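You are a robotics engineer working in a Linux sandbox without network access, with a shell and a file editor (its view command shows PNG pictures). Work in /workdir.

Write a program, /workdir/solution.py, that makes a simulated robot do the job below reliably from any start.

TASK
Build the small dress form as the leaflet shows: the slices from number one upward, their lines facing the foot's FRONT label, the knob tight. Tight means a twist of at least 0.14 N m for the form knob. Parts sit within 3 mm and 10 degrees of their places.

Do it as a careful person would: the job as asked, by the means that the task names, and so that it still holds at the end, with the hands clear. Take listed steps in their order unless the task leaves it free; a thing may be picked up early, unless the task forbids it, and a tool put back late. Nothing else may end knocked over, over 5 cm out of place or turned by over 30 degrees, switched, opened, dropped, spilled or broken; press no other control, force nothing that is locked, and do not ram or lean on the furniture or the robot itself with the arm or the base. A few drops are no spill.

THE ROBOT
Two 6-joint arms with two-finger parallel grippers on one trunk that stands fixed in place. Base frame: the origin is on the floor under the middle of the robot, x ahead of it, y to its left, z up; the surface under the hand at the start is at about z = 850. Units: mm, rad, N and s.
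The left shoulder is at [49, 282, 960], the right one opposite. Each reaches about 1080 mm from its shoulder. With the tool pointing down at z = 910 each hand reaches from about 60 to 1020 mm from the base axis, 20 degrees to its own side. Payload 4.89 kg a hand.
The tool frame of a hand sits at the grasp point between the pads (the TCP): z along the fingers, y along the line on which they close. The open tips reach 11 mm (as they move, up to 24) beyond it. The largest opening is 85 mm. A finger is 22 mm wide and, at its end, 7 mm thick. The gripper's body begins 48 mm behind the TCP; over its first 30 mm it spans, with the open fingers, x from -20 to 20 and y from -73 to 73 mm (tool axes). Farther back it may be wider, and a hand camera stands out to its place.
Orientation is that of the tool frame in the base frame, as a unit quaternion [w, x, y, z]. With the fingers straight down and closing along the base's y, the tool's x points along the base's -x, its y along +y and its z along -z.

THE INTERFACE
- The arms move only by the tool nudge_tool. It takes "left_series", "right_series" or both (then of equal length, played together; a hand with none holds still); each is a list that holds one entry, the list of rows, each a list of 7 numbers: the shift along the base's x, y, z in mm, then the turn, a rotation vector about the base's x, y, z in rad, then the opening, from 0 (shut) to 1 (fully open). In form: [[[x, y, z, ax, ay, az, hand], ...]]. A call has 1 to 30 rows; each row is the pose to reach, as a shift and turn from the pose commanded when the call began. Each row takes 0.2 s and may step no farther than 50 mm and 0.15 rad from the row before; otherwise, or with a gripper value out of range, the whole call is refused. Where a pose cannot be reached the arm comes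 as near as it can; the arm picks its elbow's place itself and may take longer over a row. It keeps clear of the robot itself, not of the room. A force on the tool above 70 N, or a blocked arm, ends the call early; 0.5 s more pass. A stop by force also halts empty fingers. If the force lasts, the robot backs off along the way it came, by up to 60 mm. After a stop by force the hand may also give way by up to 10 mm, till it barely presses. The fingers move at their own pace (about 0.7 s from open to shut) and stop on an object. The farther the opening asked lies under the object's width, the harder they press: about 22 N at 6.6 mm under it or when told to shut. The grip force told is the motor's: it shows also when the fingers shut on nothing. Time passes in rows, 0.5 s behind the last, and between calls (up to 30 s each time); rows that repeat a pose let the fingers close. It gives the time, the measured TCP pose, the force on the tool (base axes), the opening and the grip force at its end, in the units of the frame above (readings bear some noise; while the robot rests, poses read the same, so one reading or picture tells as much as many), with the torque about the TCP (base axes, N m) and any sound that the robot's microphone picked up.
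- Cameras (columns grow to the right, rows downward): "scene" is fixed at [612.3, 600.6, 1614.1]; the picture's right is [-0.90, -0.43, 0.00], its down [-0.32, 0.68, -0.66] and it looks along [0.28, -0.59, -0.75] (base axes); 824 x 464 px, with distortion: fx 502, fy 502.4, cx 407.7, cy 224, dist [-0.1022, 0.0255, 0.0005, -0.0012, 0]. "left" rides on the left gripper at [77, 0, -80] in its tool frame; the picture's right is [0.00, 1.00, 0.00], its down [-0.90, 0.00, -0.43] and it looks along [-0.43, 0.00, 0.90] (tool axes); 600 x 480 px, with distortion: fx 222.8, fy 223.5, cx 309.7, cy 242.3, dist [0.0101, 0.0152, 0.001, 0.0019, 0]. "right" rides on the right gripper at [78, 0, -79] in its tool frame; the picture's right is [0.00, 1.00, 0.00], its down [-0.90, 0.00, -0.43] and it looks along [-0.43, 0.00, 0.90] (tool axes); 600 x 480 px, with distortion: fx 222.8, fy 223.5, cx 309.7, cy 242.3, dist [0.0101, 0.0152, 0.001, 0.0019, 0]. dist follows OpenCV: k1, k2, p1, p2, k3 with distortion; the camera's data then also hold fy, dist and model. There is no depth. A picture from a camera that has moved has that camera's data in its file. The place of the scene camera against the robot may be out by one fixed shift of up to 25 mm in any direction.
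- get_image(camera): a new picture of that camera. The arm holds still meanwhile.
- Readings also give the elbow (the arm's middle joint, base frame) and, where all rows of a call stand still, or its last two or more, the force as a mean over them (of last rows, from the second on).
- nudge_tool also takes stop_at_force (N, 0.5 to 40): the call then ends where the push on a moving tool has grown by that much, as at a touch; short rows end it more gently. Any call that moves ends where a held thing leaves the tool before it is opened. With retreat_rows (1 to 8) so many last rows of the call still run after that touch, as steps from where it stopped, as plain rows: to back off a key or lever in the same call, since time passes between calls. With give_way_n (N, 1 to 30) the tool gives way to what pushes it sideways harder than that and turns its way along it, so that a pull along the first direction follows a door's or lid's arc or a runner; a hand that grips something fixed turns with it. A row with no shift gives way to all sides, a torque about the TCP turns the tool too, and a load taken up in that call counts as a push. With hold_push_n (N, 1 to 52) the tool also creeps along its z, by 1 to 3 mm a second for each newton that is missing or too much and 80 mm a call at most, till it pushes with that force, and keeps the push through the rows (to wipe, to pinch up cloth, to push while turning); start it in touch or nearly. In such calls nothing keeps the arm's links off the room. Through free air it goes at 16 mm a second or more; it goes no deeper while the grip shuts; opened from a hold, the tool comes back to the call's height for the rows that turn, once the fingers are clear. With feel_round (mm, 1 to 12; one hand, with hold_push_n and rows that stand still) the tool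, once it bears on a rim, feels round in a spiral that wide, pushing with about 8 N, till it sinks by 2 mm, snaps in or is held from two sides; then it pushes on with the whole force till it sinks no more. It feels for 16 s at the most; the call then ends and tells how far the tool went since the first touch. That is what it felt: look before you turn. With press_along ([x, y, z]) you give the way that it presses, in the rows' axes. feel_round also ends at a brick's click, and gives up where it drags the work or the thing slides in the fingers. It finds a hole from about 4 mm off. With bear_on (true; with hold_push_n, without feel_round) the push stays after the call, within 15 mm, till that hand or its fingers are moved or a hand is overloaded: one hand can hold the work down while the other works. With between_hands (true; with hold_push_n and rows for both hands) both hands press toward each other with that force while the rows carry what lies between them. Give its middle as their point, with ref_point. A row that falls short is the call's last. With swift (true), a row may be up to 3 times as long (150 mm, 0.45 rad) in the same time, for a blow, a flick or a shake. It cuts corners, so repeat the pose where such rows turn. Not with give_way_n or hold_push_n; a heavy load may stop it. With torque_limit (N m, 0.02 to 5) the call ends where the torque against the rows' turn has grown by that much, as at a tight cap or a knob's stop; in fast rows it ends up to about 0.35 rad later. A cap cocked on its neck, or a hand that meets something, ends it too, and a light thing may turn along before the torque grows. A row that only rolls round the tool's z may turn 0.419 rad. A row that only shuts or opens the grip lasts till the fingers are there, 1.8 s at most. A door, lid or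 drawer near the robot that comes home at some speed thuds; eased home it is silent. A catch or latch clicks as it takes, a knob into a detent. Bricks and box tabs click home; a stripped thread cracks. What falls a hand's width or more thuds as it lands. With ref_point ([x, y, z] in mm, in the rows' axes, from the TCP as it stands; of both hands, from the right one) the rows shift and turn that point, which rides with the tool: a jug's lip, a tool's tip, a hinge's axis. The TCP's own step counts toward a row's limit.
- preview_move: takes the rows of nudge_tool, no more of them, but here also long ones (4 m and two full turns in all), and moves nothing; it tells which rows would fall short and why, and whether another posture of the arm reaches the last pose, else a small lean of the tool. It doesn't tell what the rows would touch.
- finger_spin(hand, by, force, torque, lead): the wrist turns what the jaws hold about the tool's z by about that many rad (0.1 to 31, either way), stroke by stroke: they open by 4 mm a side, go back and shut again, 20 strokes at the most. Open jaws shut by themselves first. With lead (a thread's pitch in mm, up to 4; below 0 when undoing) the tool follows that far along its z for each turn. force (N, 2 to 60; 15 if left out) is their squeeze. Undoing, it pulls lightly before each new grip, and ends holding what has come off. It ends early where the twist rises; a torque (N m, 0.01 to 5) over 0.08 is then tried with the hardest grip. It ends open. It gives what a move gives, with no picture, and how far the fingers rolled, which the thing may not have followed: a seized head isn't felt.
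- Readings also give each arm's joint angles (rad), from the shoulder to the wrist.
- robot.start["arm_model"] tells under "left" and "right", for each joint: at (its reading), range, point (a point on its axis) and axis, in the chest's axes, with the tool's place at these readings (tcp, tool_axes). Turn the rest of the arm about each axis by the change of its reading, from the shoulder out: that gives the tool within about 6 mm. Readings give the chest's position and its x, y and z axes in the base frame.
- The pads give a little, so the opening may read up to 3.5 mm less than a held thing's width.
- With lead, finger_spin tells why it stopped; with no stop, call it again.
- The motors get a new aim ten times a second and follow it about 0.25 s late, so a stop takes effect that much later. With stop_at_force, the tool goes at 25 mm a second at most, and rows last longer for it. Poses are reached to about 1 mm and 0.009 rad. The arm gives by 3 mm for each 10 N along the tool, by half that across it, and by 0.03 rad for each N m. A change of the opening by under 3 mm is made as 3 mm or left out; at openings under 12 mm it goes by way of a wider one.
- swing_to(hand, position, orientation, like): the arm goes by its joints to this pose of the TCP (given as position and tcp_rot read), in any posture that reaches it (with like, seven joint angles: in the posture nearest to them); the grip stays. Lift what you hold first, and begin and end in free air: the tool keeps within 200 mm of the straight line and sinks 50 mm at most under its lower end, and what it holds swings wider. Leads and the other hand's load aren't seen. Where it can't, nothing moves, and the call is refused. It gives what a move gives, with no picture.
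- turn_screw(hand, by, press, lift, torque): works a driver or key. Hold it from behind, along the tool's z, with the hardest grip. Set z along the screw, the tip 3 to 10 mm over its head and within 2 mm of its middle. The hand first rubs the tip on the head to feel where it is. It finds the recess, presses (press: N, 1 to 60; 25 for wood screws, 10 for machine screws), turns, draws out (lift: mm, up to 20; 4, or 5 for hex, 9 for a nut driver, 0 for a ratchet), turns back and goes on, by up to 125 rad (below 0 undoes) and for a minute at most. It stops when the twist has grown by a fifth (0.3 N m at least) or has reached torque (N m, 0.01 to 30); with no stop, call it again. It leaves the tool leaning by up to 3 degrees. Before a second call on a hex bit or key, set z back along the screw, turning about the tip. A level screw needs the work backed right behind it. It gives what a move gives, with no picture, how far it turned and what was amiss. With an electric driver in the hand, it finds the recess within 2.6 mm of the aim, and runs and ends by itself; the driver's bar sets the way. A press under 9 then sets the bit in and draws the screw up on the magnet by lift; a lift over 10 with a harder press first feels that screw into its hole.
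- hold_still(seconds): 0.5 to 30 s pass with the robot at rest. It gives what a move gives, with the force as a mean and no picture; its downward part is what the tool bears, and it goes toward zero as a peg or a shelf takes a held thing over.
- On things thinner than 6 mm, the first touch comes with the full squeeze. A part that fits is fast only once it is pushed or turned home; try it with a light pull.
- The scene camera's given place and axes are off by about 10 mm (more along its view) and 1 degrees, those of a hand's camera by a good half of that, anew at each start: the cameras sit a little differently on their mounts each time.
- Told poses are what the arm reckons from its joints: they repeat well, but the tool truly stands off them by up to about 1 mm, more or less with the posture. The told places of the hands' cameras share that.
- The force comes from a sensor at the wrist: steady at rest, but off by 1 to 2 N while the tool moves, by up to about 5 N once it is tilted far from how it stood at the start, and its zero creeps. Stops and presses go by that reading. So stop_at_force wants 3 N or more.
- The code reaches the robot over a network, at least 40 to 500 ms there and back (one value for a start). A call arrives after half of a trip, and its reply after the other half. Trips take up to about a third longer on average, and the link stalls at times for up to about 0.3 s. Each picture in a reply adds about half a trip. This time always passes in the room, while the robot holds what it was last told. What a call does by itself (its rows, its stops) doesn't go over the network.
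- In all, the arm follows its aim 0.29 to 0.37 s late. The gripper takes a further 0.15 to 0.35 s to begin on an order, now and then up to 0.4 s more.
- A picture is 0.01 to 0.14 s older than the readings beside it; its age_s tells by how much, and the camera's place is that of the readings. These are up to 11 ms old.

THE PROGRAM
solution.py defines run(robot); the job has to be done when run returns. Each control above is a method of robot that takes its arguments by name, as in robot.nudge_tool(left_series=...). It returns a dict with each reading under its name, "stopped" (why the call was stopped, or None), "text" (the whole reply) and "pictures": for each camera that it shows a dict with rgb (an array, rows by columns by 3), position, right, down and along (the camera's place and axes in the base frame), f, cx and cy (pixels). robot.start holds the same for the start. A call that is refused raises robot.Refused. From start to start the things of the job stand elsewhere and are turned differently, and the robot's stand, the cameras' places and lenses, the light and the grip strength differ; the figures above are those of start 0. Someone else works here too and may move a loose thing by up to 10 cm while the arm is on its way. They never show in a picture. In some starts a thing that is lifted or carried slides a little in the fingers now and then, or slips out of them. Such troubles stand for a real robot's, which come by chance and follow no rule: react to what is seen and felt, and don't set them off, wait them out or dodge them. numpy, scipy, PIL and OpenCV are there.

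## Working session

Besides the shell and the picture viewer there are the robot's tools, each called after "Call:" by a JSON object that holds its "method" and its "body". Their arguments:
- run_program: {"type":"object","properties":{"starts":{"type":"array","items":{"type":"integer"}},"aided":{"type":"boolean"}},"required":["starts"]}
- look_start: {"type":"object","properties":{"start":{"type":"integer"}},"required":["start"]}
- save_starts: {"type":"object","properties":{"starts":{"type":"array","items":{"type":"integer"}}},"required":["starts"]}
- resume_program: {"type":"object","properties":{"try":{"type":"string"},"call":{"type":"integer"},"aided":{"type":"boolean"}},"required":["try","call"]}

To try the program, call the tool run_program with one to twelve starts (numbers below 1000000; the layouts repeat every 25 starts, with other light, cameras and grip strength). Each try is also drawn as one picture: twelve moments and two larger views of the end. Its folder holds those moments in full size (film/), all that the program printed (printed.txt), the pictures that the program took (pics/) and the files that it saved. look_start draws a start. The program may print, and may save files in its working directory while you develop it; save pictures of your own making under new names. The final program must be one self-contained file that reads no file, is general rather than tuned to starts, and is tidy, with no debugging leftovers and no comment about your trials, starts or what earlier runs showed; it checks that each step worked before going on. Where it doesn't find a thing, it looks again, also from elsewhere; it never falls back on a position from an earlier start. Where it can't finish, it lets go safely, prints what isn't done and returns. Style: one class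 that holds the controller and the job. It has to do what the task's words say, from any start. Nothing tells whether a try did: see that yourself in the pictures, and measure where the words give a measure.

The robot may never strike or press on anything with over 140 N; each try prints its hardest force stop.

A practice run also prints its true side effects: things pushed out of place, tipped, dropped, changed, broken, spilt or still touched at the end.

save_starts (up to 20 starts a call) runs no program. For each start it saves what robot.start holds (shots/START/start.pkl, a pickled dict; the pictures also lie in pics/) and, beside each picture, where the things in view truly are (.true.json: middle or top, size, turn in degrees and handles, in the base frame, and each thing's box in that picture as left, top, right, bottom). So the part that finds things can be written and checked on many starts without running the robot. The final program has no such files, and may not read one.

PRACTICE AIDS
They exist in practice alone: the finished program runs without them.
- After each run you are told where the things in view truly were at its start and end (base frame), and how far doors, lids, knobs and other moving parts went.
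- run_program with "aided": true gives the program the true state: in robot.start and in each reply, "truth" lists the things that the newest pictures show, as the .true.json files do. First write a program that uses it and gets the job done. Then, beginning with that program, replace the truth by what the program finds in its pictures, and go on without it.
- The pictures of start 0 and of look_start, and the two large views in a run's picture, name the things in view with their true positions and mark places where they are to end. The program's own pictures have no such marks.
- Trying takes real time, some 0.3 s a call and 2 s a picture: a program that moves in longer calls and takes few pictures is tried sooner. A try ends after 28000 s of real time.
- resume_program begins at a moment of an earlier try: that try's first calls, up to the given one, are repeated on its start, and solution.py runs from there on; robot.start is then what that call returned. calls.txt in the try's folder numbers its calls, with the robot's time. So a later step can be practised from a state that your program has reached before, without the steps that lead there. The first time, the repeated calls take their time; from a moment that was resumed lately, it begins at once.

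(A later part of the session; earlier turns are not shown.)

```bash
cd /workdir && wc -l src/*.py && cat mk.sh && cat src/a_head.py
```

```text
  709 src/a_head.py
  709 src/b_class.py
   63 src/b_test.py
    1 src/state.py
   28 src/x1.py
   10 src/x2.py
   14 src/x3.py
   89 src/z_dev.py
 1623 total
#!/bin/bash
# mk.sh [extra files]: assemble solution.py
cd /workdir; cat src/a_head.py src/b_class.py "$@" > solution.py
"""Builds the small dress form: pole, stem, hem plate, slices 1 to 13, neck, cap and knob.

Units are mm, rad, N and s. A pose is a 4 x 4 matrix. A part's frame sits in the middle of its
top face, with x along its slot and its front line toward -y; the foot's frame likewise sits at
the mouth of its socket, with the FRONT label toward -y. The pole's frame sits at its lower end.
"""
from itertools import islice, product
from types import SimpleNamespace

import cv2
import numpy as np
from scipy.optimize import least_squares
from scipy.spatial import ConvexHull
from scipy.spatial.distance import cdist
from scipy.spatial.transform import Rotation

UP = np.array([0.0, 0.0, 1.0])
LEVELLY = np.array([1.0, 1.0, 0.0])     # keeps the level part of a shift
SIDE = {'left': 1, 'right': -1}
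OTHER = {'left': 'right', 'right': 'left'}

# Half length, depth behind and in front of the slot, height, and colour against the white board.
PARTS = {
    'foot': (17.0, 17.0, 17.0, 24.0, (0.30, 0.31, 0.33)),
    'stem': (13.4, 13.4, 13.4, 20.0, (0.55, 0.43, 0.37)),
    'hem plate': (40.0, 25.0, 25.0, 10.0, (0.48, 0.36, 0.31)),
    'slice 1': (42.0, 28.0, 26.3, 12.85, (0.27, 0.27, 0.30)),
    'slice 2': (43.5, 31.0, 26.0, 12.85, (0.56, 0.40, 0.77)),
    'slice 3': (42.0, 29.0, 26.0, 12.85, (0.33, 0.49, 0.85)),
    'slice 4': (38.4, 25.2, 24.8, 12.85, (0.27, 0.74, 0.79)),
    'slice 5': (33.9, 21.0, 23.0, 12.85, (0.46, 0.72, 0.42)),
    'slice 6': (31.0, 19.2, 21.8, 12.85, (1.03, 0.92, 0.29)),
    'slice 7': (32.5, 20.0, 23.2, 12.85, (1.03, 0.58, 0.25)),
    'slice 8': (35.0, 21.7, 26.0, 12.85, (0.93, 0.27, 0.31)),
    'slice 9': (37.5, 23.0, 33.0, 12.85, (1.09, 0.76, 0.93)),
    'slice 10': (39.0, 25.0, 31.0, 12.85, (0.93, 0.78, 0.56)),
    'slice 11': (42.0, 25.0, 25.0, 12.85, (0.68, 0.71, 0.76)),
    'slice 12': (45.0, 22.0, 20.0, 12.85, (1.12, 1.13, 0.98)),
    'slice 13': (33.0, 18.1, 16.9, 12.85, (1.12, 1.16, 1.22)),
    'neck': (14.3, 14.3, 14.3, 16.3, (1.00, 0.85, 0.61)),
    'neck cap': (16.6, 16.6, 16.6, 10.0, (0.76, 0.60, 0.28)),
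    'knob': (13.0, 13.0, 13.0, 25.0, (0.45, 0.33, 0.28)),
}
STACK = list(PARTS)[1:-1]
ORDER = ['pole', *STACK, 'knob']
REVERSIBLE = ('stem', 'neck')
GLARE = (0.9, 1.0, 1.15)
SLOT = (6.35, 4.35)         # half sizes of the slot in every part
POLE_LENGTH = 264.0         # with its stud
STUD = 10.5
SOCKET_DEPTH = 24.0
FOOT_HEIGHT = 34.0
BOARD = (126.0, 426.0)      # half sizes of the white board
TABLE = 850.0
LEVEL = TABLE + 9.0         # the top of the board
LEANS = (55, 60, 48, 40, 25, 0, -25, -35, -42)   # of the fingers from straight down, in degrees
KNOB_HEADING = 72           # of the fingers as they take the knob for a stroke, in degrees
STROKE = np.pi / 2
TIGHT = 0.14                # the least twist of a tight knob, in N m
TWIST = 0.3                 # the twist at which a stroke ends
FEELS = ((0, 0), (0, 0), (1.5, 0), (-1.5, 0), (0, 1.5), (0, -1.5))     # offsets for tries at a fit
TRIES = 4                   # for each part
ARM_RADIUS = 65.0
HOVER = 55.0                # the height above a part from which the hand comes down

# Camera places on each hand's side of the board: x, y and z from its middle, heading and lean.
SURVEY = [(-55, 200, 250, 180, -15), (-15, 400, 220, 90, 55), (-5, 260, 180, 90, 25), (15, 120, 200, 90, 55),
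          (55, 230, 180, 60, 40), (-25, 260, 200, 130, 0), (-75, 280, 180, 180, 0), (-25, 220, 210, -110, 0)]
SEARCH = [(-150, 160, 330, 180, 0), (-40, 420, 280, 90, 45), (-60, 400, 300, 180, -10), (20, 170, 300, 180, -15),
          (90, 250, 280, 90, 40)]


def pose_of(position=(0, 0, 0), rotation=np.eye(3)):
    pose = np.eye(4)
    pose[:3, :3], pose[:3, 3] = rotation, position
    return pose


def turn(vector):
    return cv2.Rodrigues(np.asarray(vector, float))[0]


def turn_vector(rotation):
    return Rotation.from_matrix(rotation).as_rotvec()


def apply(pose, points):
    return np.asarray(points, float) @ pose[:3, :3].T + pose[:3, 3]


def shifted(pose, by):
    return pose_of(pose[:3, 3] + by, pose[:3, :3])


def flat_pose(position, yaw):
    return pose_of(position, turn(yaw * UP))


def yaw_of(pose):
    return np.arctan2(pose[1, 0] - pose[0, 1], pose[0, 0] + pose[1, 1])


def tilt_of(pose):
    return np.arccos(np.clip(pose[2, 2], -1, 1))


def distance(a, b):
    return np.linalg.norm(a[:3, 3] - b[:3, 3])


def pointing(heading, lean):
    """Tool axes with the fingers leaning from straight down toward a heading (both in degrees).
    The camera is on the upper side for a positive lean."""
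    heading, lean = np.radians([heading, lean])
    ahead = np.array([np.cos(heading), np.sin(heading), 0])
    x, z = np.cos(lean) * ahead + np.sin(lean) * UP, np.sin(lean) * ahead - np.cos(lean) * UP
    return np.column_stack([x, np.cross(z, x), z])


def ring(length, back, front, z, power=2.0, count=32):
    angle = np.arange(count) * 2 * np.pi / count
    x, y = (np.sign(v) * np.abs(v) ** (2 / power) for v in (np.cos(angle), np.sin(angle)))
    return np.column_stack([length * x, np.where(y > 0, back, front) * y, np.full(count, z)])


def rectangle(x, y, z):
    return np.array([[x, y, z], [-x, y, z], [-x, -y, z], [x, -y, z]], float)


def pole_shape(start=0.0):
    """The pole from this height up: its bar and its stud."""
    foot = [rectangle(6, 4, min(start, 247))] if start else [rectangle(4.5, 2.5, 0), rectangle(6, 4, 3)]
    bar = foot + [rectangle(6, 4, 249), rectangle(4.5, 2.5, 253)]
    stud = [ring(r, r, r, z, count=12) for r, z in ((3, 253), (3, 263), (2, POLE_LENGTH))]
    return ([np.vstack(bar)] if start < 250 else []) + [np.vstack(stud)], []


def shape_of(name):
    """The convex solids of a part, as clouds of corners, and the closed curves on its top."""
    length, back, front, height = PARTS[name][:4]

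    def rings(*levels):
        return np.vstack([ring(length - inset, back - inset, front - inset, -depth, 2.0 if length == back else 2.43)
                          for inset, depth in levels])
    if name == 'knob':
        return [rings((7, 0), (0, 7), (0, height - 1), (1, height))], []
    solids = [rings((1, 0), (0, 1), (0, height - 1), (1, height))]
    if name == 'foot':
        solids.append(np.vstack([ring(r, r, r, z, count=48) for r, z in ((53, -height), (55, -height - 2), (55, -FOOT_HEIGHT))]))
    return solids, [rectangle(*SLOT, 0), rings((0, 0.6))]


HALF_TURN = flat_pose((0, 0, 0), np.pi)
REST = [np.vstack([rectangle(5, 20, 0), rectangle(5, 20, -11)])], [rectangle(5, 20, 0)]
SHAPES = {'pole': pole_shape(), **{name: shape_of(name) for name in PARTS}}


def lowest(name, pose):
    return apply(pose, np.vstack(SHAPES[name][0]))[:, 2].min()


def middle_of(name, pose):
    return apply(pose, (POLE_LENGTH if name == 'pole' else -PARTS[name][3]) / 2 * UP)


def finger_reach(width):
    """How far the finger tips stand beyond the TCP at an opening."""
    return 11 + 0.93 * (np.sqrt(57.15 ** 2 - (width / 2 - 4.9) ** 2) - 43)


def hand_boxes(width):
    """Boxes (lowest and highest corner, tool axes) round the fingers, the body and the camera."""
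    tip, pad = finger_reach(width), width / 2
    boxes = []
    for x, inner, outer, back, front in ((11, pad, pad + 8, tip - 20, tip), (11, pad, pad + 16, tip - 42, tip - 20),
                                         (20, pad - 4, pad + 27, tip - 60, tip - 42)):
        boxes += [[(-x, inner, back), (x, outer, front)], [(-x, -outer, back), (x, -inner, front)]]
    boxes += [[(-20, -73, -100), (20, 73, -48)], [(-40, -45, -200), (40, 45, -78)],
              [(-55, -25, -118), (-30, 25, -78)], [(62, -14, -120), (98, 14, -79)], [(40, -14, -130), (62, 14, -90)]]
    return np.array(boxes, float)


def corners(boxes):
    return np.where(np.array(list(product((0, 1), repeat=3)))[:, None], boxes[:, 1], boxes[:, 0]).reshape(-1, 3)


def backed(tool, by=100.0):
    """A tool pose drawn back level from where its fingers point."""
    return shifted(tool, np.append(-by * tool[:2, 2] / np.linalg.norm(tool[:2, 2]), 0))


def swung(pose, point, angle):
    """A pose turned about the upright through a point."""
    return flat_pose(point, angle) @ shifted(pose, -np.asarray(point))


def between(start, end, step, angle=0.12):
    """Evenly spaced poses from just after start up to end."""
    shift, rotation = end[:3, 3] - start[:3, 3], turn_vector(end[:3, :3] @ start[:3, :3].T)
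    count = int(max(np.linalg.norm(shift) / step, np.linalg.norm(rotation) / angle)) + 1
    return [pose_of(start[:3, 3] + share * shift, turn(share * rotation) @ start[:3, :3])
            for share in np.arange(1, count + 1) / count]


def filled(solids):
    """Points all through some convex solids."""
    clouds = []
    for solid in solids:
        axes = [np.linspace(low + 0.1, high - 0.1, int((high - low) / 7) + 2) for low, high in zip(solid.min(0), solid.max(0))]
        grid, planes = np.stack(np.meshgrid(*axes), -1).reshape(-1, 3), ConvexHull(solid).equations
        rims = [solid + (solid.mean(0) - solid) * UP * share for share in (0, 1)]
        clouds += rims + [grid[(grid @ planes[:, :3].T + planes[:, 3]).max(1) < 0]]
    return np.vstack(clouds)


PAD = np.array(list(product(range(-11, 12, 2), [0.0], range(-34, 1, 2))))      # from the middle of a finger's tip
CLOUDS = {name: filled(shape[0]) for name, shape in SHAPES.items()}


def box_gap(points, boxes):
    """The least distance between some points and some boxes, up to 30 mm."""
    points = points[((points > boxes[:, 0].min(0) - 30) & (points < boxes[:, 1].max(0) + 30)).all(1)]
    outside = np.maximum(np.maximum(boxes[:, None, 0] - points, points - boxes[:, None, 1]), 0)
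    return np.sqrt((outside ** 2).sum(2).min(initial=900))


def grips_for(name, pose):
    """Ways to take a part as it lies, each with the tool's pose in the part's frame."""
    axis = np.abs(pose[2, :3]).argmax()
    rolls = name == 'pole' or PARTS[name][0] == PARTS[name][1]
    up, along = np.eye(3)[axis] * np.sign(pose[2, axis]), np.eye(3)[2 if rolls and axis != 2 else int(axis == 0)]
    lying = np.column_stack([along, np.cross(up, along), up])
    points = np.vstack(SHAPES[name][0]) @ lying
    low, high = points.min(0), points.max(0)
    if name == 'pole':
        ways = product([180], (30, 40), (-7, -1, 2.5), (0, 25, -25), (16, 7))
    elif rolls and axis == 2:
        ways = product(range(0, 360, 15), LEANS, (5, 8) if name in REVERSIBLE else [2.5], [0], [16])
    elif rolls:
        ways = product((0, 180), LEANS, (2.5, 5), (0, -5, -9), [16])
    else:
        ways = product((0, 180, 90, 270), LEANS, (2.5, 5), (0, -10, 10), (16, 7))
    grips = []
    for heading, lean, gap, ahead, gape in ways:
        rotation = pointing(heading, lean)
        width = np.ptp(points @ rotation[:, 1])
        pad = PAD @ rotation.T + finger_reach(width) * rotation[:, 2]
        lift = low[2] + gap - pad[:, 2].min()
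        touch = pad[(pad[:, 2] + lift > low[2]) & (pad[:, 2] + lift < min(high[2], low[2] + 18))].mean(0)
        position = (low + high) / 2 - touch + ahead * np.copysign(1, lean) * pointing(heading, 0)[:, 0]
        if width + gape < 88:
            grips.append(SimpleNamespace(
                name=name, pose=pose_of(rotation=lying) @ pose_of((*position[:2], lift), rotation), width=width, lean=lean,
                opening=min(width + gape, 85), cost=0.8 * gap - gape / 9 + abs(ahead) / 4 + width / 4))
    return grips


def project(view, points):
    """Pixels of base frame points."""
    local = (np.asarray(points, float) - view.camera[:3, 3]) @ view.camera[:3, :3]
    depth = np.maximum(local[..., 2], 0.2 * np.linalg.norm(local, axis=-1))
    x, y = local[..., 0] / depth, local[..., 1] / depth
    k1, k2, p1, p2, k3 = view.dist
    r = np.minimum(x * x + y * y, 4)
    gain = 1 + r * (k1 + r * (k2 + r * k3))
    bent = [x * gain + 2 * p1 * x * y + p2 * (r + 2 * x * x), y * gain + p1 * (r + 2 * y * y) + 2 * p2 * x * y]
    return np.stack(bent, -1) * view.focal + view.centre


def sight_point(view, pixel, level, normal=UP):
    """The point that a pixel shows on the plane which lies at this level along a normal."""
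    flat = cv2.undistortPoints(((pixel - view.centre) / view.focal).reshape(1, 1, 2), np.eye(3), view.dist)
    eye, ray = view.camera[:3, 3], view.camera[:3, :3] @ [*flat.ravel(), 1]
    return eye + ray * (level - eye @ normal) / (ray @ normal)


def sample(image, pixels):
    pixels = np.asarray(pixels, np.float32)
    grid = pixels if pixels.ndim == 3 else pixels[None]
    values = cv2.remap(image, grid, None, cv2.INTER_LINEAR, borderMode=cv2.BORDER_CONSTANT)
    return values if pixels.ndim == 3 else values[0]


def hide(view, points):
    """Masks what lies behind the hull of these points."""
    hull = cv2.convexHull(project(view, points).round().astype(np.int32))
    cv2.fillConvexPoly(view.free, hull, 0)
    cv2.polylines(view.free, [hull], True, 0, 4)


def contour(view, shape, pose, spacing=3.0):
    """Points along the edges that a part shows, with their pixels and normals in the picture."""
    solids, curves = shape
    loops = []
    for solid in solids:
        points = apply(pose, solid)
        hull = cv2.convexHull(project(view, points).astype(np.float32), returnPoints=False)
        loops.append(points[hull.ravel()])
    if (view.camera[:3, 3] - pose[:3, 3]) @ pose[:3, 2] > 0.25 * distance(view.camera, pose):
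        loops += [apply(pose, curve) for curve in curves]
    if not loops:
        return np.zeros((1, 3)), np.zeros((1, 2)), np.zeros((1, 2))
    start, end = np.vstack(loops), np.vstack([np.roll(loop, -1, 0) for loop in loops])
    span = project(view, end) - project(view, start)
    length = np.linalg.norm(span, axis=1) + 1e-6
    total = np.cumsum(length)
    along = np.arange(spacing / 2, total[-1], spacing)
    i = np.searchsorted(total, along)
    points = end[i] + ((total[i] - along) / length[i])[:, None] * (start - end)[i]
    return points, project(view, points), span[i, ::-1] * [1, -1] / length[i, None]


def edge_strength(view, pixels, normals, offsets):
    """Colour gradient across an edge at these offsets from it, and the level that counts as clear."""
    offsets = np.r_[offsets[0] - 0.5, offsets, offsets[-1] + 0.5]
    profile = sample(view.image, pixels[:, None] + offsets[:, None] * normals[:, None])
    return np.linalg.norm(profile[:, 2:] - profile[:, :-2], axis=2), 4 + 0.07 * profile.mean((1, 2))


def fit(shape, pose, views, spread, reaches=(4, 3, 2, 1.5, 1.5)):
    """Moves a part's pose till its edges lie on those in the pictures. spread is how far the pose
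    may be out: along x, y, z and about them. Gives the pose and the share of its edges that match."""
    spread, moved, share = np.asarray(spread, float), np.zeros(6), 0.0
< truncated lines 337-441 >
...s = sample(view.image, pixels)[sample(view.free, pixels) > 0]
        misses.append(colour_miss(name, np.median(colours, axis=0), view.white) if len(colours) else 0.3)
    return share - np.mean(misses)


def top_view(view, z, step=1.5):
    """The picture laid onto the plane at height z: colours, what is in view, and x and y of each cell."""
    radius = np.clip(1.5 * (view.camera[2, 3] - z), 60, 350)
    steps = np.arange(-radius, radius + 0.1, step)
    below = pose_of((*view.camera[:2, 3], z))
    colours, shown = patch(view, below, steps, steps)
    shown &= np.hypot(*np.meshgrid(steps, steps)) < radius
    return colours, shown, steps + below[0, 3], steps + below[1, 3]


def board_colour(view):
    """The colour of the white board: the palest large area under the camera."""
    colours, shown = top_view(view, LEVEL, 6.0)[:2]
    colours = colours[shown] if shown.any() else np.full((1, 3), 200.0)
    return np.median(colours[colours.min(1) >= np.percentile(colours.min(1), 75)], axis=0)


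def peaks(score, size, least):
    """Cells at which a score has a peak, the highest first."""
    cells = np.argwhere((score == cv2.dilate(score, np.ones((size, size)))) & (score > least))
    return cells[np.argsort(-score[tuple(cells.T)])]


def slot_at(view, point):
    """Pose of the slot near a point and the colour round it, or None if there is no slot."""
    steps = np.arange(-14, 14.1, 0.5)
    x, y = np.meshgrid(steps, steps, indexing='ij')
    radius = np.hypot(x, y)
    for _ in range(2):
        colours, shown = patch(view, pose_of(point), steps, steps)
        if shown[radius < 10].mean() < 0.95:
            return None
        rim = (radius > 9.5) & (radius < 12) & shown
        tone = colours.max(2)
        face, floor = np.median(tone[rim]), np.percentile(tone[radius < 6], 15)
        if face + 12 < 1.3 * (floor + 12):
            return None
        dark = np.clip((face - tone) / (face - floor) * 2 - 0.5, 0, 1) * (radius < 9.5)
        point = point + np.array([(dark * x).sum(), (dark * y).sum(), 0]) / dark.sum()
    yaws = np.radians(np.arange(0, 180, 10))[:, None, None]
    u, v = x * np.cos(yaws) + y * np.sin(yaws), y * np.cos(yaws) - x * np.sin(yaws)
    slots = (np.abs(u) < SLOT[0]) & (np.abs(v) < SLOT[1])
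    overlap = np.minimum(slots, dark).sum((1, 2)) / np.maximum(slots, dark).sum((1, 2))
    if overlap.max() < 0.55 or np.ptp(np.percentile(tone[rim], [20, 80])) > face - floor:
        return None
    return flat_pose(point, yaws[overlap.argmax()].item()), np.median(colours[rim], axis=0)


def rested(name, rotation, view, pixel, level):
    """The pose with this rotation whose origin shows at a pixel and which rests on a level."""
    return pose_of(sight_point(view, pixel, level - lowest(name, pose_of(rotation=rotation))), rotation)


def best_fit(name, guesses, views, lean=0.02):
    """The best score and pose from these guesses; floating or sunken poses count less."""
    best = (0.0, guesses[0])
    for guess in guesses:
        pose, share = fit(SHAPES[name], guess, views, (5, 5, 4, lean, lean, 0.3))
        miss = abs(lowest(name, pose) - (LEVEL + TABLE) / 2)
        best = max(best, (share - 0.02 * max(0, miss - 10), pose), key=lambda entry: entry[0])
        if best[0] > 0.8 and lean < 0.1:
            break
    return best


def find_slotted(view, wanted=None):
    """Sightings (score, name, pose) of the parts that lie slot up, or of one wanted part."""
    colours, shown, xs, ys = top_view(view, LEVEL + 13)
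    tone = np.log(colours.max(2) + 12) * shown
    depth = cv2.GaussianBlur(cv2.morphologyEx(tone, cv2.MORPH_BLACKHAT, np.ones((13, 13))) * shown, (0, 0), 1.8)
    sightings = []
    for i, j in peaks(depth, 7, 0.12)[:60]:
        slot = slot_at(view, np.array([xs[i], ys[j], LEVEL + 13]))
        if slot is None:
            continue
        rotation, pixel, guesses = slot[0][:3, :3], project(view, slot[0][:3, 3]), []
        misses = {name: colour_miss(name, slot[1], view.white) * (0.6 if name == 'neck cap' else 1)
                  for name in ['foot', *STACK]}
        likely = sorted((name for name in misses if misses[name] < 0.45), key=lambda name: (name != wanted, misses[name]))[:4]
        if not likely or wanted not in (None, likely[0]):
            continue
        for name in likely:
            flat = [faced(name, rested(name, rotation, view, pixel, z), [view]) for z in (LEVEL, LEVEL - 7)]
            score, pose = best_fit(name, flat, [view])
            guesses.append((score - 0.6 * misses[name], name, pose))
        if max(guess[0] for guess in guesses) < 0.6:
            for name in likely[:3]:
                leaning = [rested(name, turn(0.3 * axis) @ rotation, view, pixel, TABLE)
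                           for axis in ring(1, 1, 1, 0, count=6)]
                score, pose = best_fit(name, [faced(name, pose, [view]) for pose in leaning], [view], 0.2)
                guesses.append((score - 0.1 - 0.6 * misses[name], name, pose))
        score, name, pose = max(guesses, key=lambda guess: guess[0])
        if score > 0.45 and wanted in (None, name):
            sightings.append((score, name, pose))
    return sightings


def find_by_colour(view, name):
    """Sightings of a part by its colour and outline alone, upright or on its side."""
    length, back, _, height = PARTS[name][:4]
    colours, shown, xs, ys = top_view(view, LEVEL + 10, 2.5)
    alike = (np.exp(-(colour_miss(name, colours, view.white) / 0.25) ** 2) * shown).astype(np.float32)
    blobs = cv2.GaussianBlur(alike, (0, 0), back / 4) - cv2.GaussianBlur(alike, (0, 0), length / 2)
    spins = [turn(yaw * UP) for yaw in np.radians(np.arange(0, 360 if name == 'knob' else 180, 15))]
    upright = [np.eye(3)] if length == back else spins
    sightings = []
    for i, j in peaks(blobs, 9, 0.15)[:8]:
        pixel, guesses = project(view, (xs[i], ys[j], LEVEL + 10)), []
        for rotations in [upright] + [[spin @ turn((np.pi / 2, 0, 0)) for spin in spins]] * (height > length):
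            for z in (LEVEL, LEVEL - 7):
                poses = [shifted(rested(name, rotation, view, pixel, z), height / 2 * rotation[:, 2]) for rotation in rotations]
                poses = [shifted(pose, (z - lowest(name, pose)) * UP) for pose in poses]
                guesses.append(scan(SHAPES[name], poses, view, (1500 + 50 * length) / distance(view.camera, poses[0])))
        for guess in guesses:
            score, pose = best_fit(name, [guess], [view])
            if score > 0.5:
                sightings.append((score - 0.1 * (tilt_of(pose) > 1), name, pose))
    return sightings


def edge_pair(views, point):
    """Middle and direction of the long pair of edges, a pole's width apart, that best shows in all
    views in the level plane through a point."""
    steps = np.arange(-420, 421, 1.5)
    size, edges, seen = len(steps), 0, 1
    for view in views:
        colours, shown = patch(view, pose_of(point), steps, steps)
        away = np.hypot(*np.meshgrid(*(steps + (point - view.camera[:3, 3])[:2, None]), indexing='ij'))
        shown = cv2.erode((shown & (away < 2 * (view.camera[2, 3] - point[2]))).astype(np.uint8), np.ones((5, 5)))
        dx, dy = np.gradient(np.log(colours + 30), axis=(0, 1))
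        products = np.stack([dx * dx, 2 * dx * dy, dy * dy]).sum(3)
        edges, seen = edges + shown * products / (products[0] + products[2] + 0.003), seen + shown
    bands = []
    for yaw in np.radians(np.arange(180)):
        across = np.tensordot([np.sin(yaw) ** 2, -np.sin(yaw) * np.cos(yaw), np.cos(yaw) ** 2], edges / seen, 1)
        spin = cv2.getRotationMatrix2D(((size - 1) / 2,) * 2, 90 - np.degrees(yaw), 1)
        image = cv2.warpAffine(across.astype(np.float32), spin, (size, size))
        inside = np.minimum(np.roll(image, 4, 0), np.roll(image, -4, 0)) - 0.3 * image
        score = cv2.blur(inside, (165, 1))
        row, column = np.unravel_index(score.argmax(), score.shape)
        j, i = cv2.invertAffineTransform(spin) @ [column, row, 1]
        bands.append((score.max(), steps[0] + 1.5 * i, steps[0] + 1.5 * j, yaw))
    _, x, y, yaw = max(bands)
    return point + (x, y, 0), yaw


def find_pole(views, centre):
    """Sightings of the pole, lying on its rests or on the board round this point."""
    sightings = []
    for height in (20, 8):
        middle, yaw = edge_pair(views, centre + height * UP)
        for end in (0, np.pi):
            rotation = turn((yaw + end + np.pi / 2) * UP) @ turn((np.pi / 2, 0, 0))
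            pose = pose_of(middle - 4 * UP - POLE_LENGTH / 2 * rotation[:, 2], rotation)
            pose = fit(SHAPES['pole'], pose, views, (2, 2, 2, 0.02, 0.02, 0.02), (3, 2))[0]
            pose = max((pose @ pose_of(slide * UP) for slide in np.arange(-40, 40, 1.5)), key=lambda p: pole_ends(p, views))
            pose, share = fit(SHAPES['pole'], pose, views, (2, 2, 2, 0.02, 0.02, 0.02), (2, 1.5, 1.5))
            sightings.append(((share + pole_ends(pose, views)) / 2, 'pole', pose))
    return sightings


def pole_ends(pose, views):
    """How well the two ends of the pole match the pictures at this pose."""
    scores = [np.zeros(1)]
    for view in views:
        points, pixels, normals = contour(view, SHAPES['pole'], pose, 1.5)
        along = (points - pose[:3, 3]) @ pose[:3, 2]
        ends = ((along < 4) | (along > 248)) & (sample(view.free, pixels) > 0)
        if ends.any():
            strength, clear = edge_strength(view, pixels[ends], normals[ends], np.zeros(1))
            scores.append(np.minimum(strength[:, 0] / clear / 2, 1))
    return np.concatenate(scores).mean()


def find_rests(pole, views):
    """Poses of the two blocks on which the pole lies."""
    rests = []
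    for along in (48, 208):
        guess = flat_pose((*apply(pole, along * UP)[:2], LEVEL + 11), np.arctan2(pole[1, 2], pole[0, 2]))
        near = sorted(views, key=lambda view: distance(view.camera, guess))[:8]
        rests.append(best_of(fit(REST, guess @ pose_of((slide, 0, 0)), near, (3, 3, 0.1, 0.001, 0.001, 0.02), (3, 2, 1.5))
                             for slide in range(-18, 19, 6))[0])
    return rests


def near_views(views, name, pose):
    """Those views that show a place from near by."""
    middle = middle_of(name, pose)
    shown = [view for view in views if sample(view.free, project(view, middle[None]))[0]]
    ranges = [np.linalg.norm(view.camera[:3, 3] - middle) for view in shown]
    return [view for view, away in zip(shown, ranges) if away < min(ranges) + 170]


def refined(name, pose, views):
    """A part's pose from all these views together, and the share of its edges that match."""
    pose = fit(SHAPES[name], pose, views, (5, 5, 4, 0.15, 0.15, 0.2), (5, 4, 3, 2, 2))[0]
    return fit(SHAPES[name], faced(name, pose, views), views, (3, 3, 3, 0.1, 0.1, 0.1), (2, 1.5, 1.5))


def best_refined(name, guesses, views):
    """The best refined pose from these guesses; a poor match is tried leaning every way."""
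    pose, share = best_of(refined(name, guess, views) for guess in guesses)
    if share < 0.7 and name != 'foot':
        leaning = [pose_of(pose[:3, 3], turn(0.25 * axis) @ pose[:3, :3]) for axis in ring(1, 1, 1, 0, count=6)]
        return best_of([(pose, share + 0.02)] + [refined(name, guess, views) for guess in leaning])
    return pose, share


def levelled(name, pose):
    """A pose without a tilt or a height above the board or table that is too small to be real,
    and without the roll of a round part on its side."""
    axis = pose[:3, 2]
    if abs(axis[2]) < 0.3 and PARTS[name][0] == PARTS[name][1]:
        rotation = turn((np.arctan2(axis[1], axis[0]) + np.pi / 2) * UP) @ turn((np.pi / 2, 0, 0))
    elif tilt_of(pose) < (0.2 if name == 'knob' else 0.06):
        rotation = turn(yaw_of(pose) * UP)
    else:
        return pose
    pose = pose_of(middle_of(name, pose) + PARTS[name][3] / 2 * rotation[:, 2], rotation)
    gap = min((lowest(name, pose) - ground for ground in (LEVEL, TABLE)), key=abs)
    return shifted(pose, -gap * UP) if abs(gap) < 1.5 else pose


def settle(sightings, views):
    """One pose for each name: that which best fits all views, with no two things in one place."""
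    groups = []
    for score, name, pose in sorted(sightings, key=lambda sighting: -sighting[0]):
        middle = middle_of(name, pose)[:2]
        group = next((g for g in groups if g.name == name and np.linalg.norm(g.middle - middle) < 18), None)
        if group is None:
            groups.append(group := SimpleNamespace(name=name, middle=middle, poses=[], votes=0.0))
        group.poses.append(pose)
        group.votes += score ** 3
    for group in groups:
        group.pose, share = best_refined(group.name, group.poses[:3], near_views(views, group.name, group.poses[0]))
        group.score = share + 0.25 * np.tanh(group.votes) if share > 0.4 else 0
    chosen = {}
    for group in sorted(groups, key=lambda group: -group.score):
        middle = middle_of(group.name, group.pose)
        if group.score and group.name not in chosen and all(
                np.linalg.norm(middle - middle_of(*thing)) > 12 for thing in chosen.items()):
            chosen[group.name] = levelled(group.name, group.pose)
    return chosen


def find_board(views, centre):
    """Pose of the white board, which lies within some 250 mm of this point."""
    xs, ys = np.arange(-390, 391, 3.0), np.arange(-720, 721, 3.0)
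    votes = np.zeros((len(xs), len(ys)), np.float32)
    for view in views:
        colours, shown = patch(view, pose_of(centre), xs, ys)
        x, y = np.meshgrid(xs + centre[0] - view.camera[0, 3], ys + centre[1] - view.camera[1, 3], indexing='ij')
        shown &= np.hypot(x, y) < 1.5 * (view.camera[2, 3] - centre[2])
        tint = np.log((colours + 10) / (view.white + 10))
        votes += shown * np.where((np.ptp(tint, axis=2) < 0.1) & (tint.mean(2) > -0.6), 1, -1)
    places = []
    for degrees in np.arange(-15, 15.1, 0.5):
        spin = cv2.getRotationMatrix2D((len(ys) // 2, len(xs) // 2), -degrees, 1)
        image = cv2.warpAffine(np.clip(votes, -2, 2), spin, votes.shape[::-1])
        inner, whole, outer = (cv2.boxFilter(image, -1, [int(size / 3) * 2 + 1 + rim for size in BOARD[::-1]], normalize=False)
                               for rim in (-6, 0, 6))
        score = 2 * whole - 0.95 * inner - outer
        row, column = np.unravel_index(score.argmax(), score.shape)
        places.append((score.max(), np.radians(degrees), xs[row], ys[column]))
    _, yaw, x, y = max(places)
    return flat_pose(centre, yaw) @ pose_of((x, y, 0))


def slot_marks(view, sightings):
    """Name, place and pixel of each slot that a view shows clearly."""
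    marks = []
    for score, name, pose in sightings:
        pose, share = fit(([], [rectangle(*SLOT, 0)]), pose, [view], (2, 2, 0.1, 0.01, 0.01, 0.1), (1.5, 1.5, 1))
        if score > 0.6 and share > 0.6 and tilt_of(pose) < 0.05:
            marks.append(SimpleNamespace(view=view, name=name, place=pose[:3, 3], pixel=project(view, pose[:3, 3])))
    return marks
```

```bash
cd /workdir && sed -n 330,445p src/a_head.py
```

```text
                continue
            points, pixels, normals = points[shown], pixels[shown], normals[shown]
            offsets = np.arange(-reach - 1, reach + 1.1, 0.5)
            strength, clear = edge_strength(view, pixels, normals, offsets)
            middle = strength[:, 1:-1]
            peak = (middle >= strength[:, :-2]) & (middle > strength[:, 2:])
            rank = peak * np.sqrt(middle) * np.exp(-0.5 * (offsets[1:-1] / reach) ** 2)
            best, index = rank.argmax(1) + 1, np.arange(len(points))
            before, top, after = (strength[index, best + k] for k in (-1, 0, 1))
            errors.append(offsets[best] + 0.25 * (before - after) / np.minimum(before - 2 * top + after, -1e-3)
                          * (rank.max(1) > 0))
            weights.append(np.clip(top / clear - 0.4, 0, 1) * (rank.max(1) > 0))
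            slope = ((project(view, points[:, None] + 0.1 * np.eye(3)) - pixels[:, None]) * normals[:, None]).sum(2) * 10
            rows.append(np.hstack([slope, np.cross(points - pose[:3, 3], slope)]))
        if not rows:
            return pose, 0.0
        rows, errors, weights = np.vstack(rows), np.concatenate(errors), np.concatenate(weights)
        step = np.zeros(6)
        for _ in range(3):
            trust = weights / (1 + ((errors - rows @ step) / (0.3 * reach)) ** 2)
            step = np.linalg.solve((rows.T * trust) @ rows + np.diag(spread ** -2), (rows.T * trust) @ errors - moved / spread ** 2)
        moved += step
        pose = pose_of(pose[:3, 3] + step[:3], turn(step[3:]) @ pose[:3, :3])
        share = np.mean(np.minimum(2 * weights, 1) * (np.abs(errors - rows @ step) < 0.9))
    return pose, share


def best_of(fits):
    return max(fits, key=lambda result: result[1])


def scan(shape, poses, view, radius, normal=UP):
    """Of these poses, each shifted across a normal by up to radius pixels, the one whose edges match best."""
    steps = 1.5 * np.arange(-(radius // 1.5), radius // 1.5 + 1)
    shifts = np.stack(np.meshgrid(steps, steps), -1).reshape(-1, 2)
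    best = (-1.0, poses[0])
    for pose in poses:
        _, pixels, normals = contour(view, shape, pose, 4.0)
        shown = sample(view.free, pixels) > 0
        if shown.sum() < 10:
            continue
        grid, across = pixels[shown] + shifts[:, None], 1.2 * normals[shown]
        inner, outer = sample(view.image, grid - across), sample(view.image, grid + across)
        score = np.minimum(np.linalg.norm(outer - inner, axis=2) / (20 + 0.1 * (inner + outer).mean(2)), 1).mean(1)
        if score.max() > best[0]:
            pixel = project(view, pose[:3, 3]) + shifts[score.argmax()]
            best = (score.max(), pose_of(sight_point(view, pixel, pose[:3, 3] @ normal, normal), pose[:3, :3]))
    return best[1]


def patch(view, pose, xs, ys):
    """The colours on a grid in a pose's x y plane, and which of them are in view."""
    x, y = np.meshgrid(xs, ys, indexing='ij')
    pixels = project(view, apply(pose, np.stack([x, y, 0 * x], -1)))
    return sample(view.image, pixels), sample(view.free, pixels) > 0


def colour_miss(name, colour, white):
    """How unlike a part's colour this one is; hue counts more than brightness or glare."""
    looks = [(light, 0) for light in np.arange(-0.5, 0.51, 0.1)]
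    looks += [(-0.1, glare) for glare in (0.15, 0.3, 0.45) if name in ('stem', 'hem plate', 'knob')]
    misses = []
    for light, glare in looks:
        expected = np.minimum((np.exp(light) * np.array(PARTS[name][4]) + glare * np.array(GLARE)) * white, 255)
        misses.append(np.hypot(np.linalg.norm(np.log((colour + 20) / (expected + 20)), axis=-1), 0.4 * (light - glare)))
    return np.min(misses, axis=0)


def front_mark(name, pose, view):
    """How clearly the line and number of a slice, or the foot's label, show for this pose."""
    def tone(xs, ys, on=pose):
        colours, shown = patch(view, on, xs, ys)
        return np.log(colours.mean(2) + 30) if shown.mean() > 0.9 else np.full(shown.shape, np.nan)
    if name == 'foot':
        label = tone(np.arange(-26, 27), np.arange(-44, -24), shifted(pose, -SOCKET_DEPTH * UP))
        return np.array([np.ptp(np.percentile(label, [10, 90]))])
    across = tone(np.arange(-4, 4.1, 0.5), np.arange(2, 6.1) - PARTS[name][2]).mean(1)
    line = np.abs(across[6:11] - (across[0] + across[-1]) / 2).max()
    return np.array([line, 2 * tone(np.arange(13, 25), np.arange(-6, 7)).std()])


def facing(name, pose, views):
    """Above 0 if the marks are where this pose puts them, below 0 if they fit its half turn."""
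    if name != 'foot' and not name.startswith('slice'):
        return 1.0
    return sum(np.nansum(front_mark(name, pose, view) - front_mark(name, pose @ HALF_TURN, view)) for view in views)


def faced(name, pose, views):
    return pose if facing(name, pose, views) >= 0 else pose @ HALF_TURN


def likeness(name, pose, views):
    """How well the outline and the colour of a part at about this pose match the views."""
    pose, share = fit(SHAPES[name], pose, views, (1.5, 1.5, 0.05, 0.005, 0.005, 0.05), (3, 2, 1.5))
    misses = []
    for view in views:
        pixels = project(view, apply(pose, 0.8 * SHAPES[name][1][1]))
        colours = sample(view.image, pixels)[sample(view.free, pixels) > 0]
        misses.append(colour_miss(name, np.median(colours, axis=0), view.white) if len(colours) else 0.3)
    return share - np.mean(misses)


def top_view(view, z, step=1.5):
    """The picture laid onto the plane at height z: colours, what is in view, and x and y of each cell."""
    radius = np.clip(1.5 * (view.camera[2, 3] - z), 60, 350)
    steps = np.arange(-radius, radius + 0.1, step)
    below = pose_of((*view.camera[:2, 3], z))
    colours, shown = patch(view, below, steps, steps)
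    shown &= np.hypot(*np.meshgrid(steps, steps)) < radius
    return colours, shown, steps + below[0, 3], steps + below[1, 3]


def board_colour(view):
    """The colour of the white board: the palest large area under the camera."""
    colours, shown = top_view(view, LEVEL, 6.0)[:2]
```

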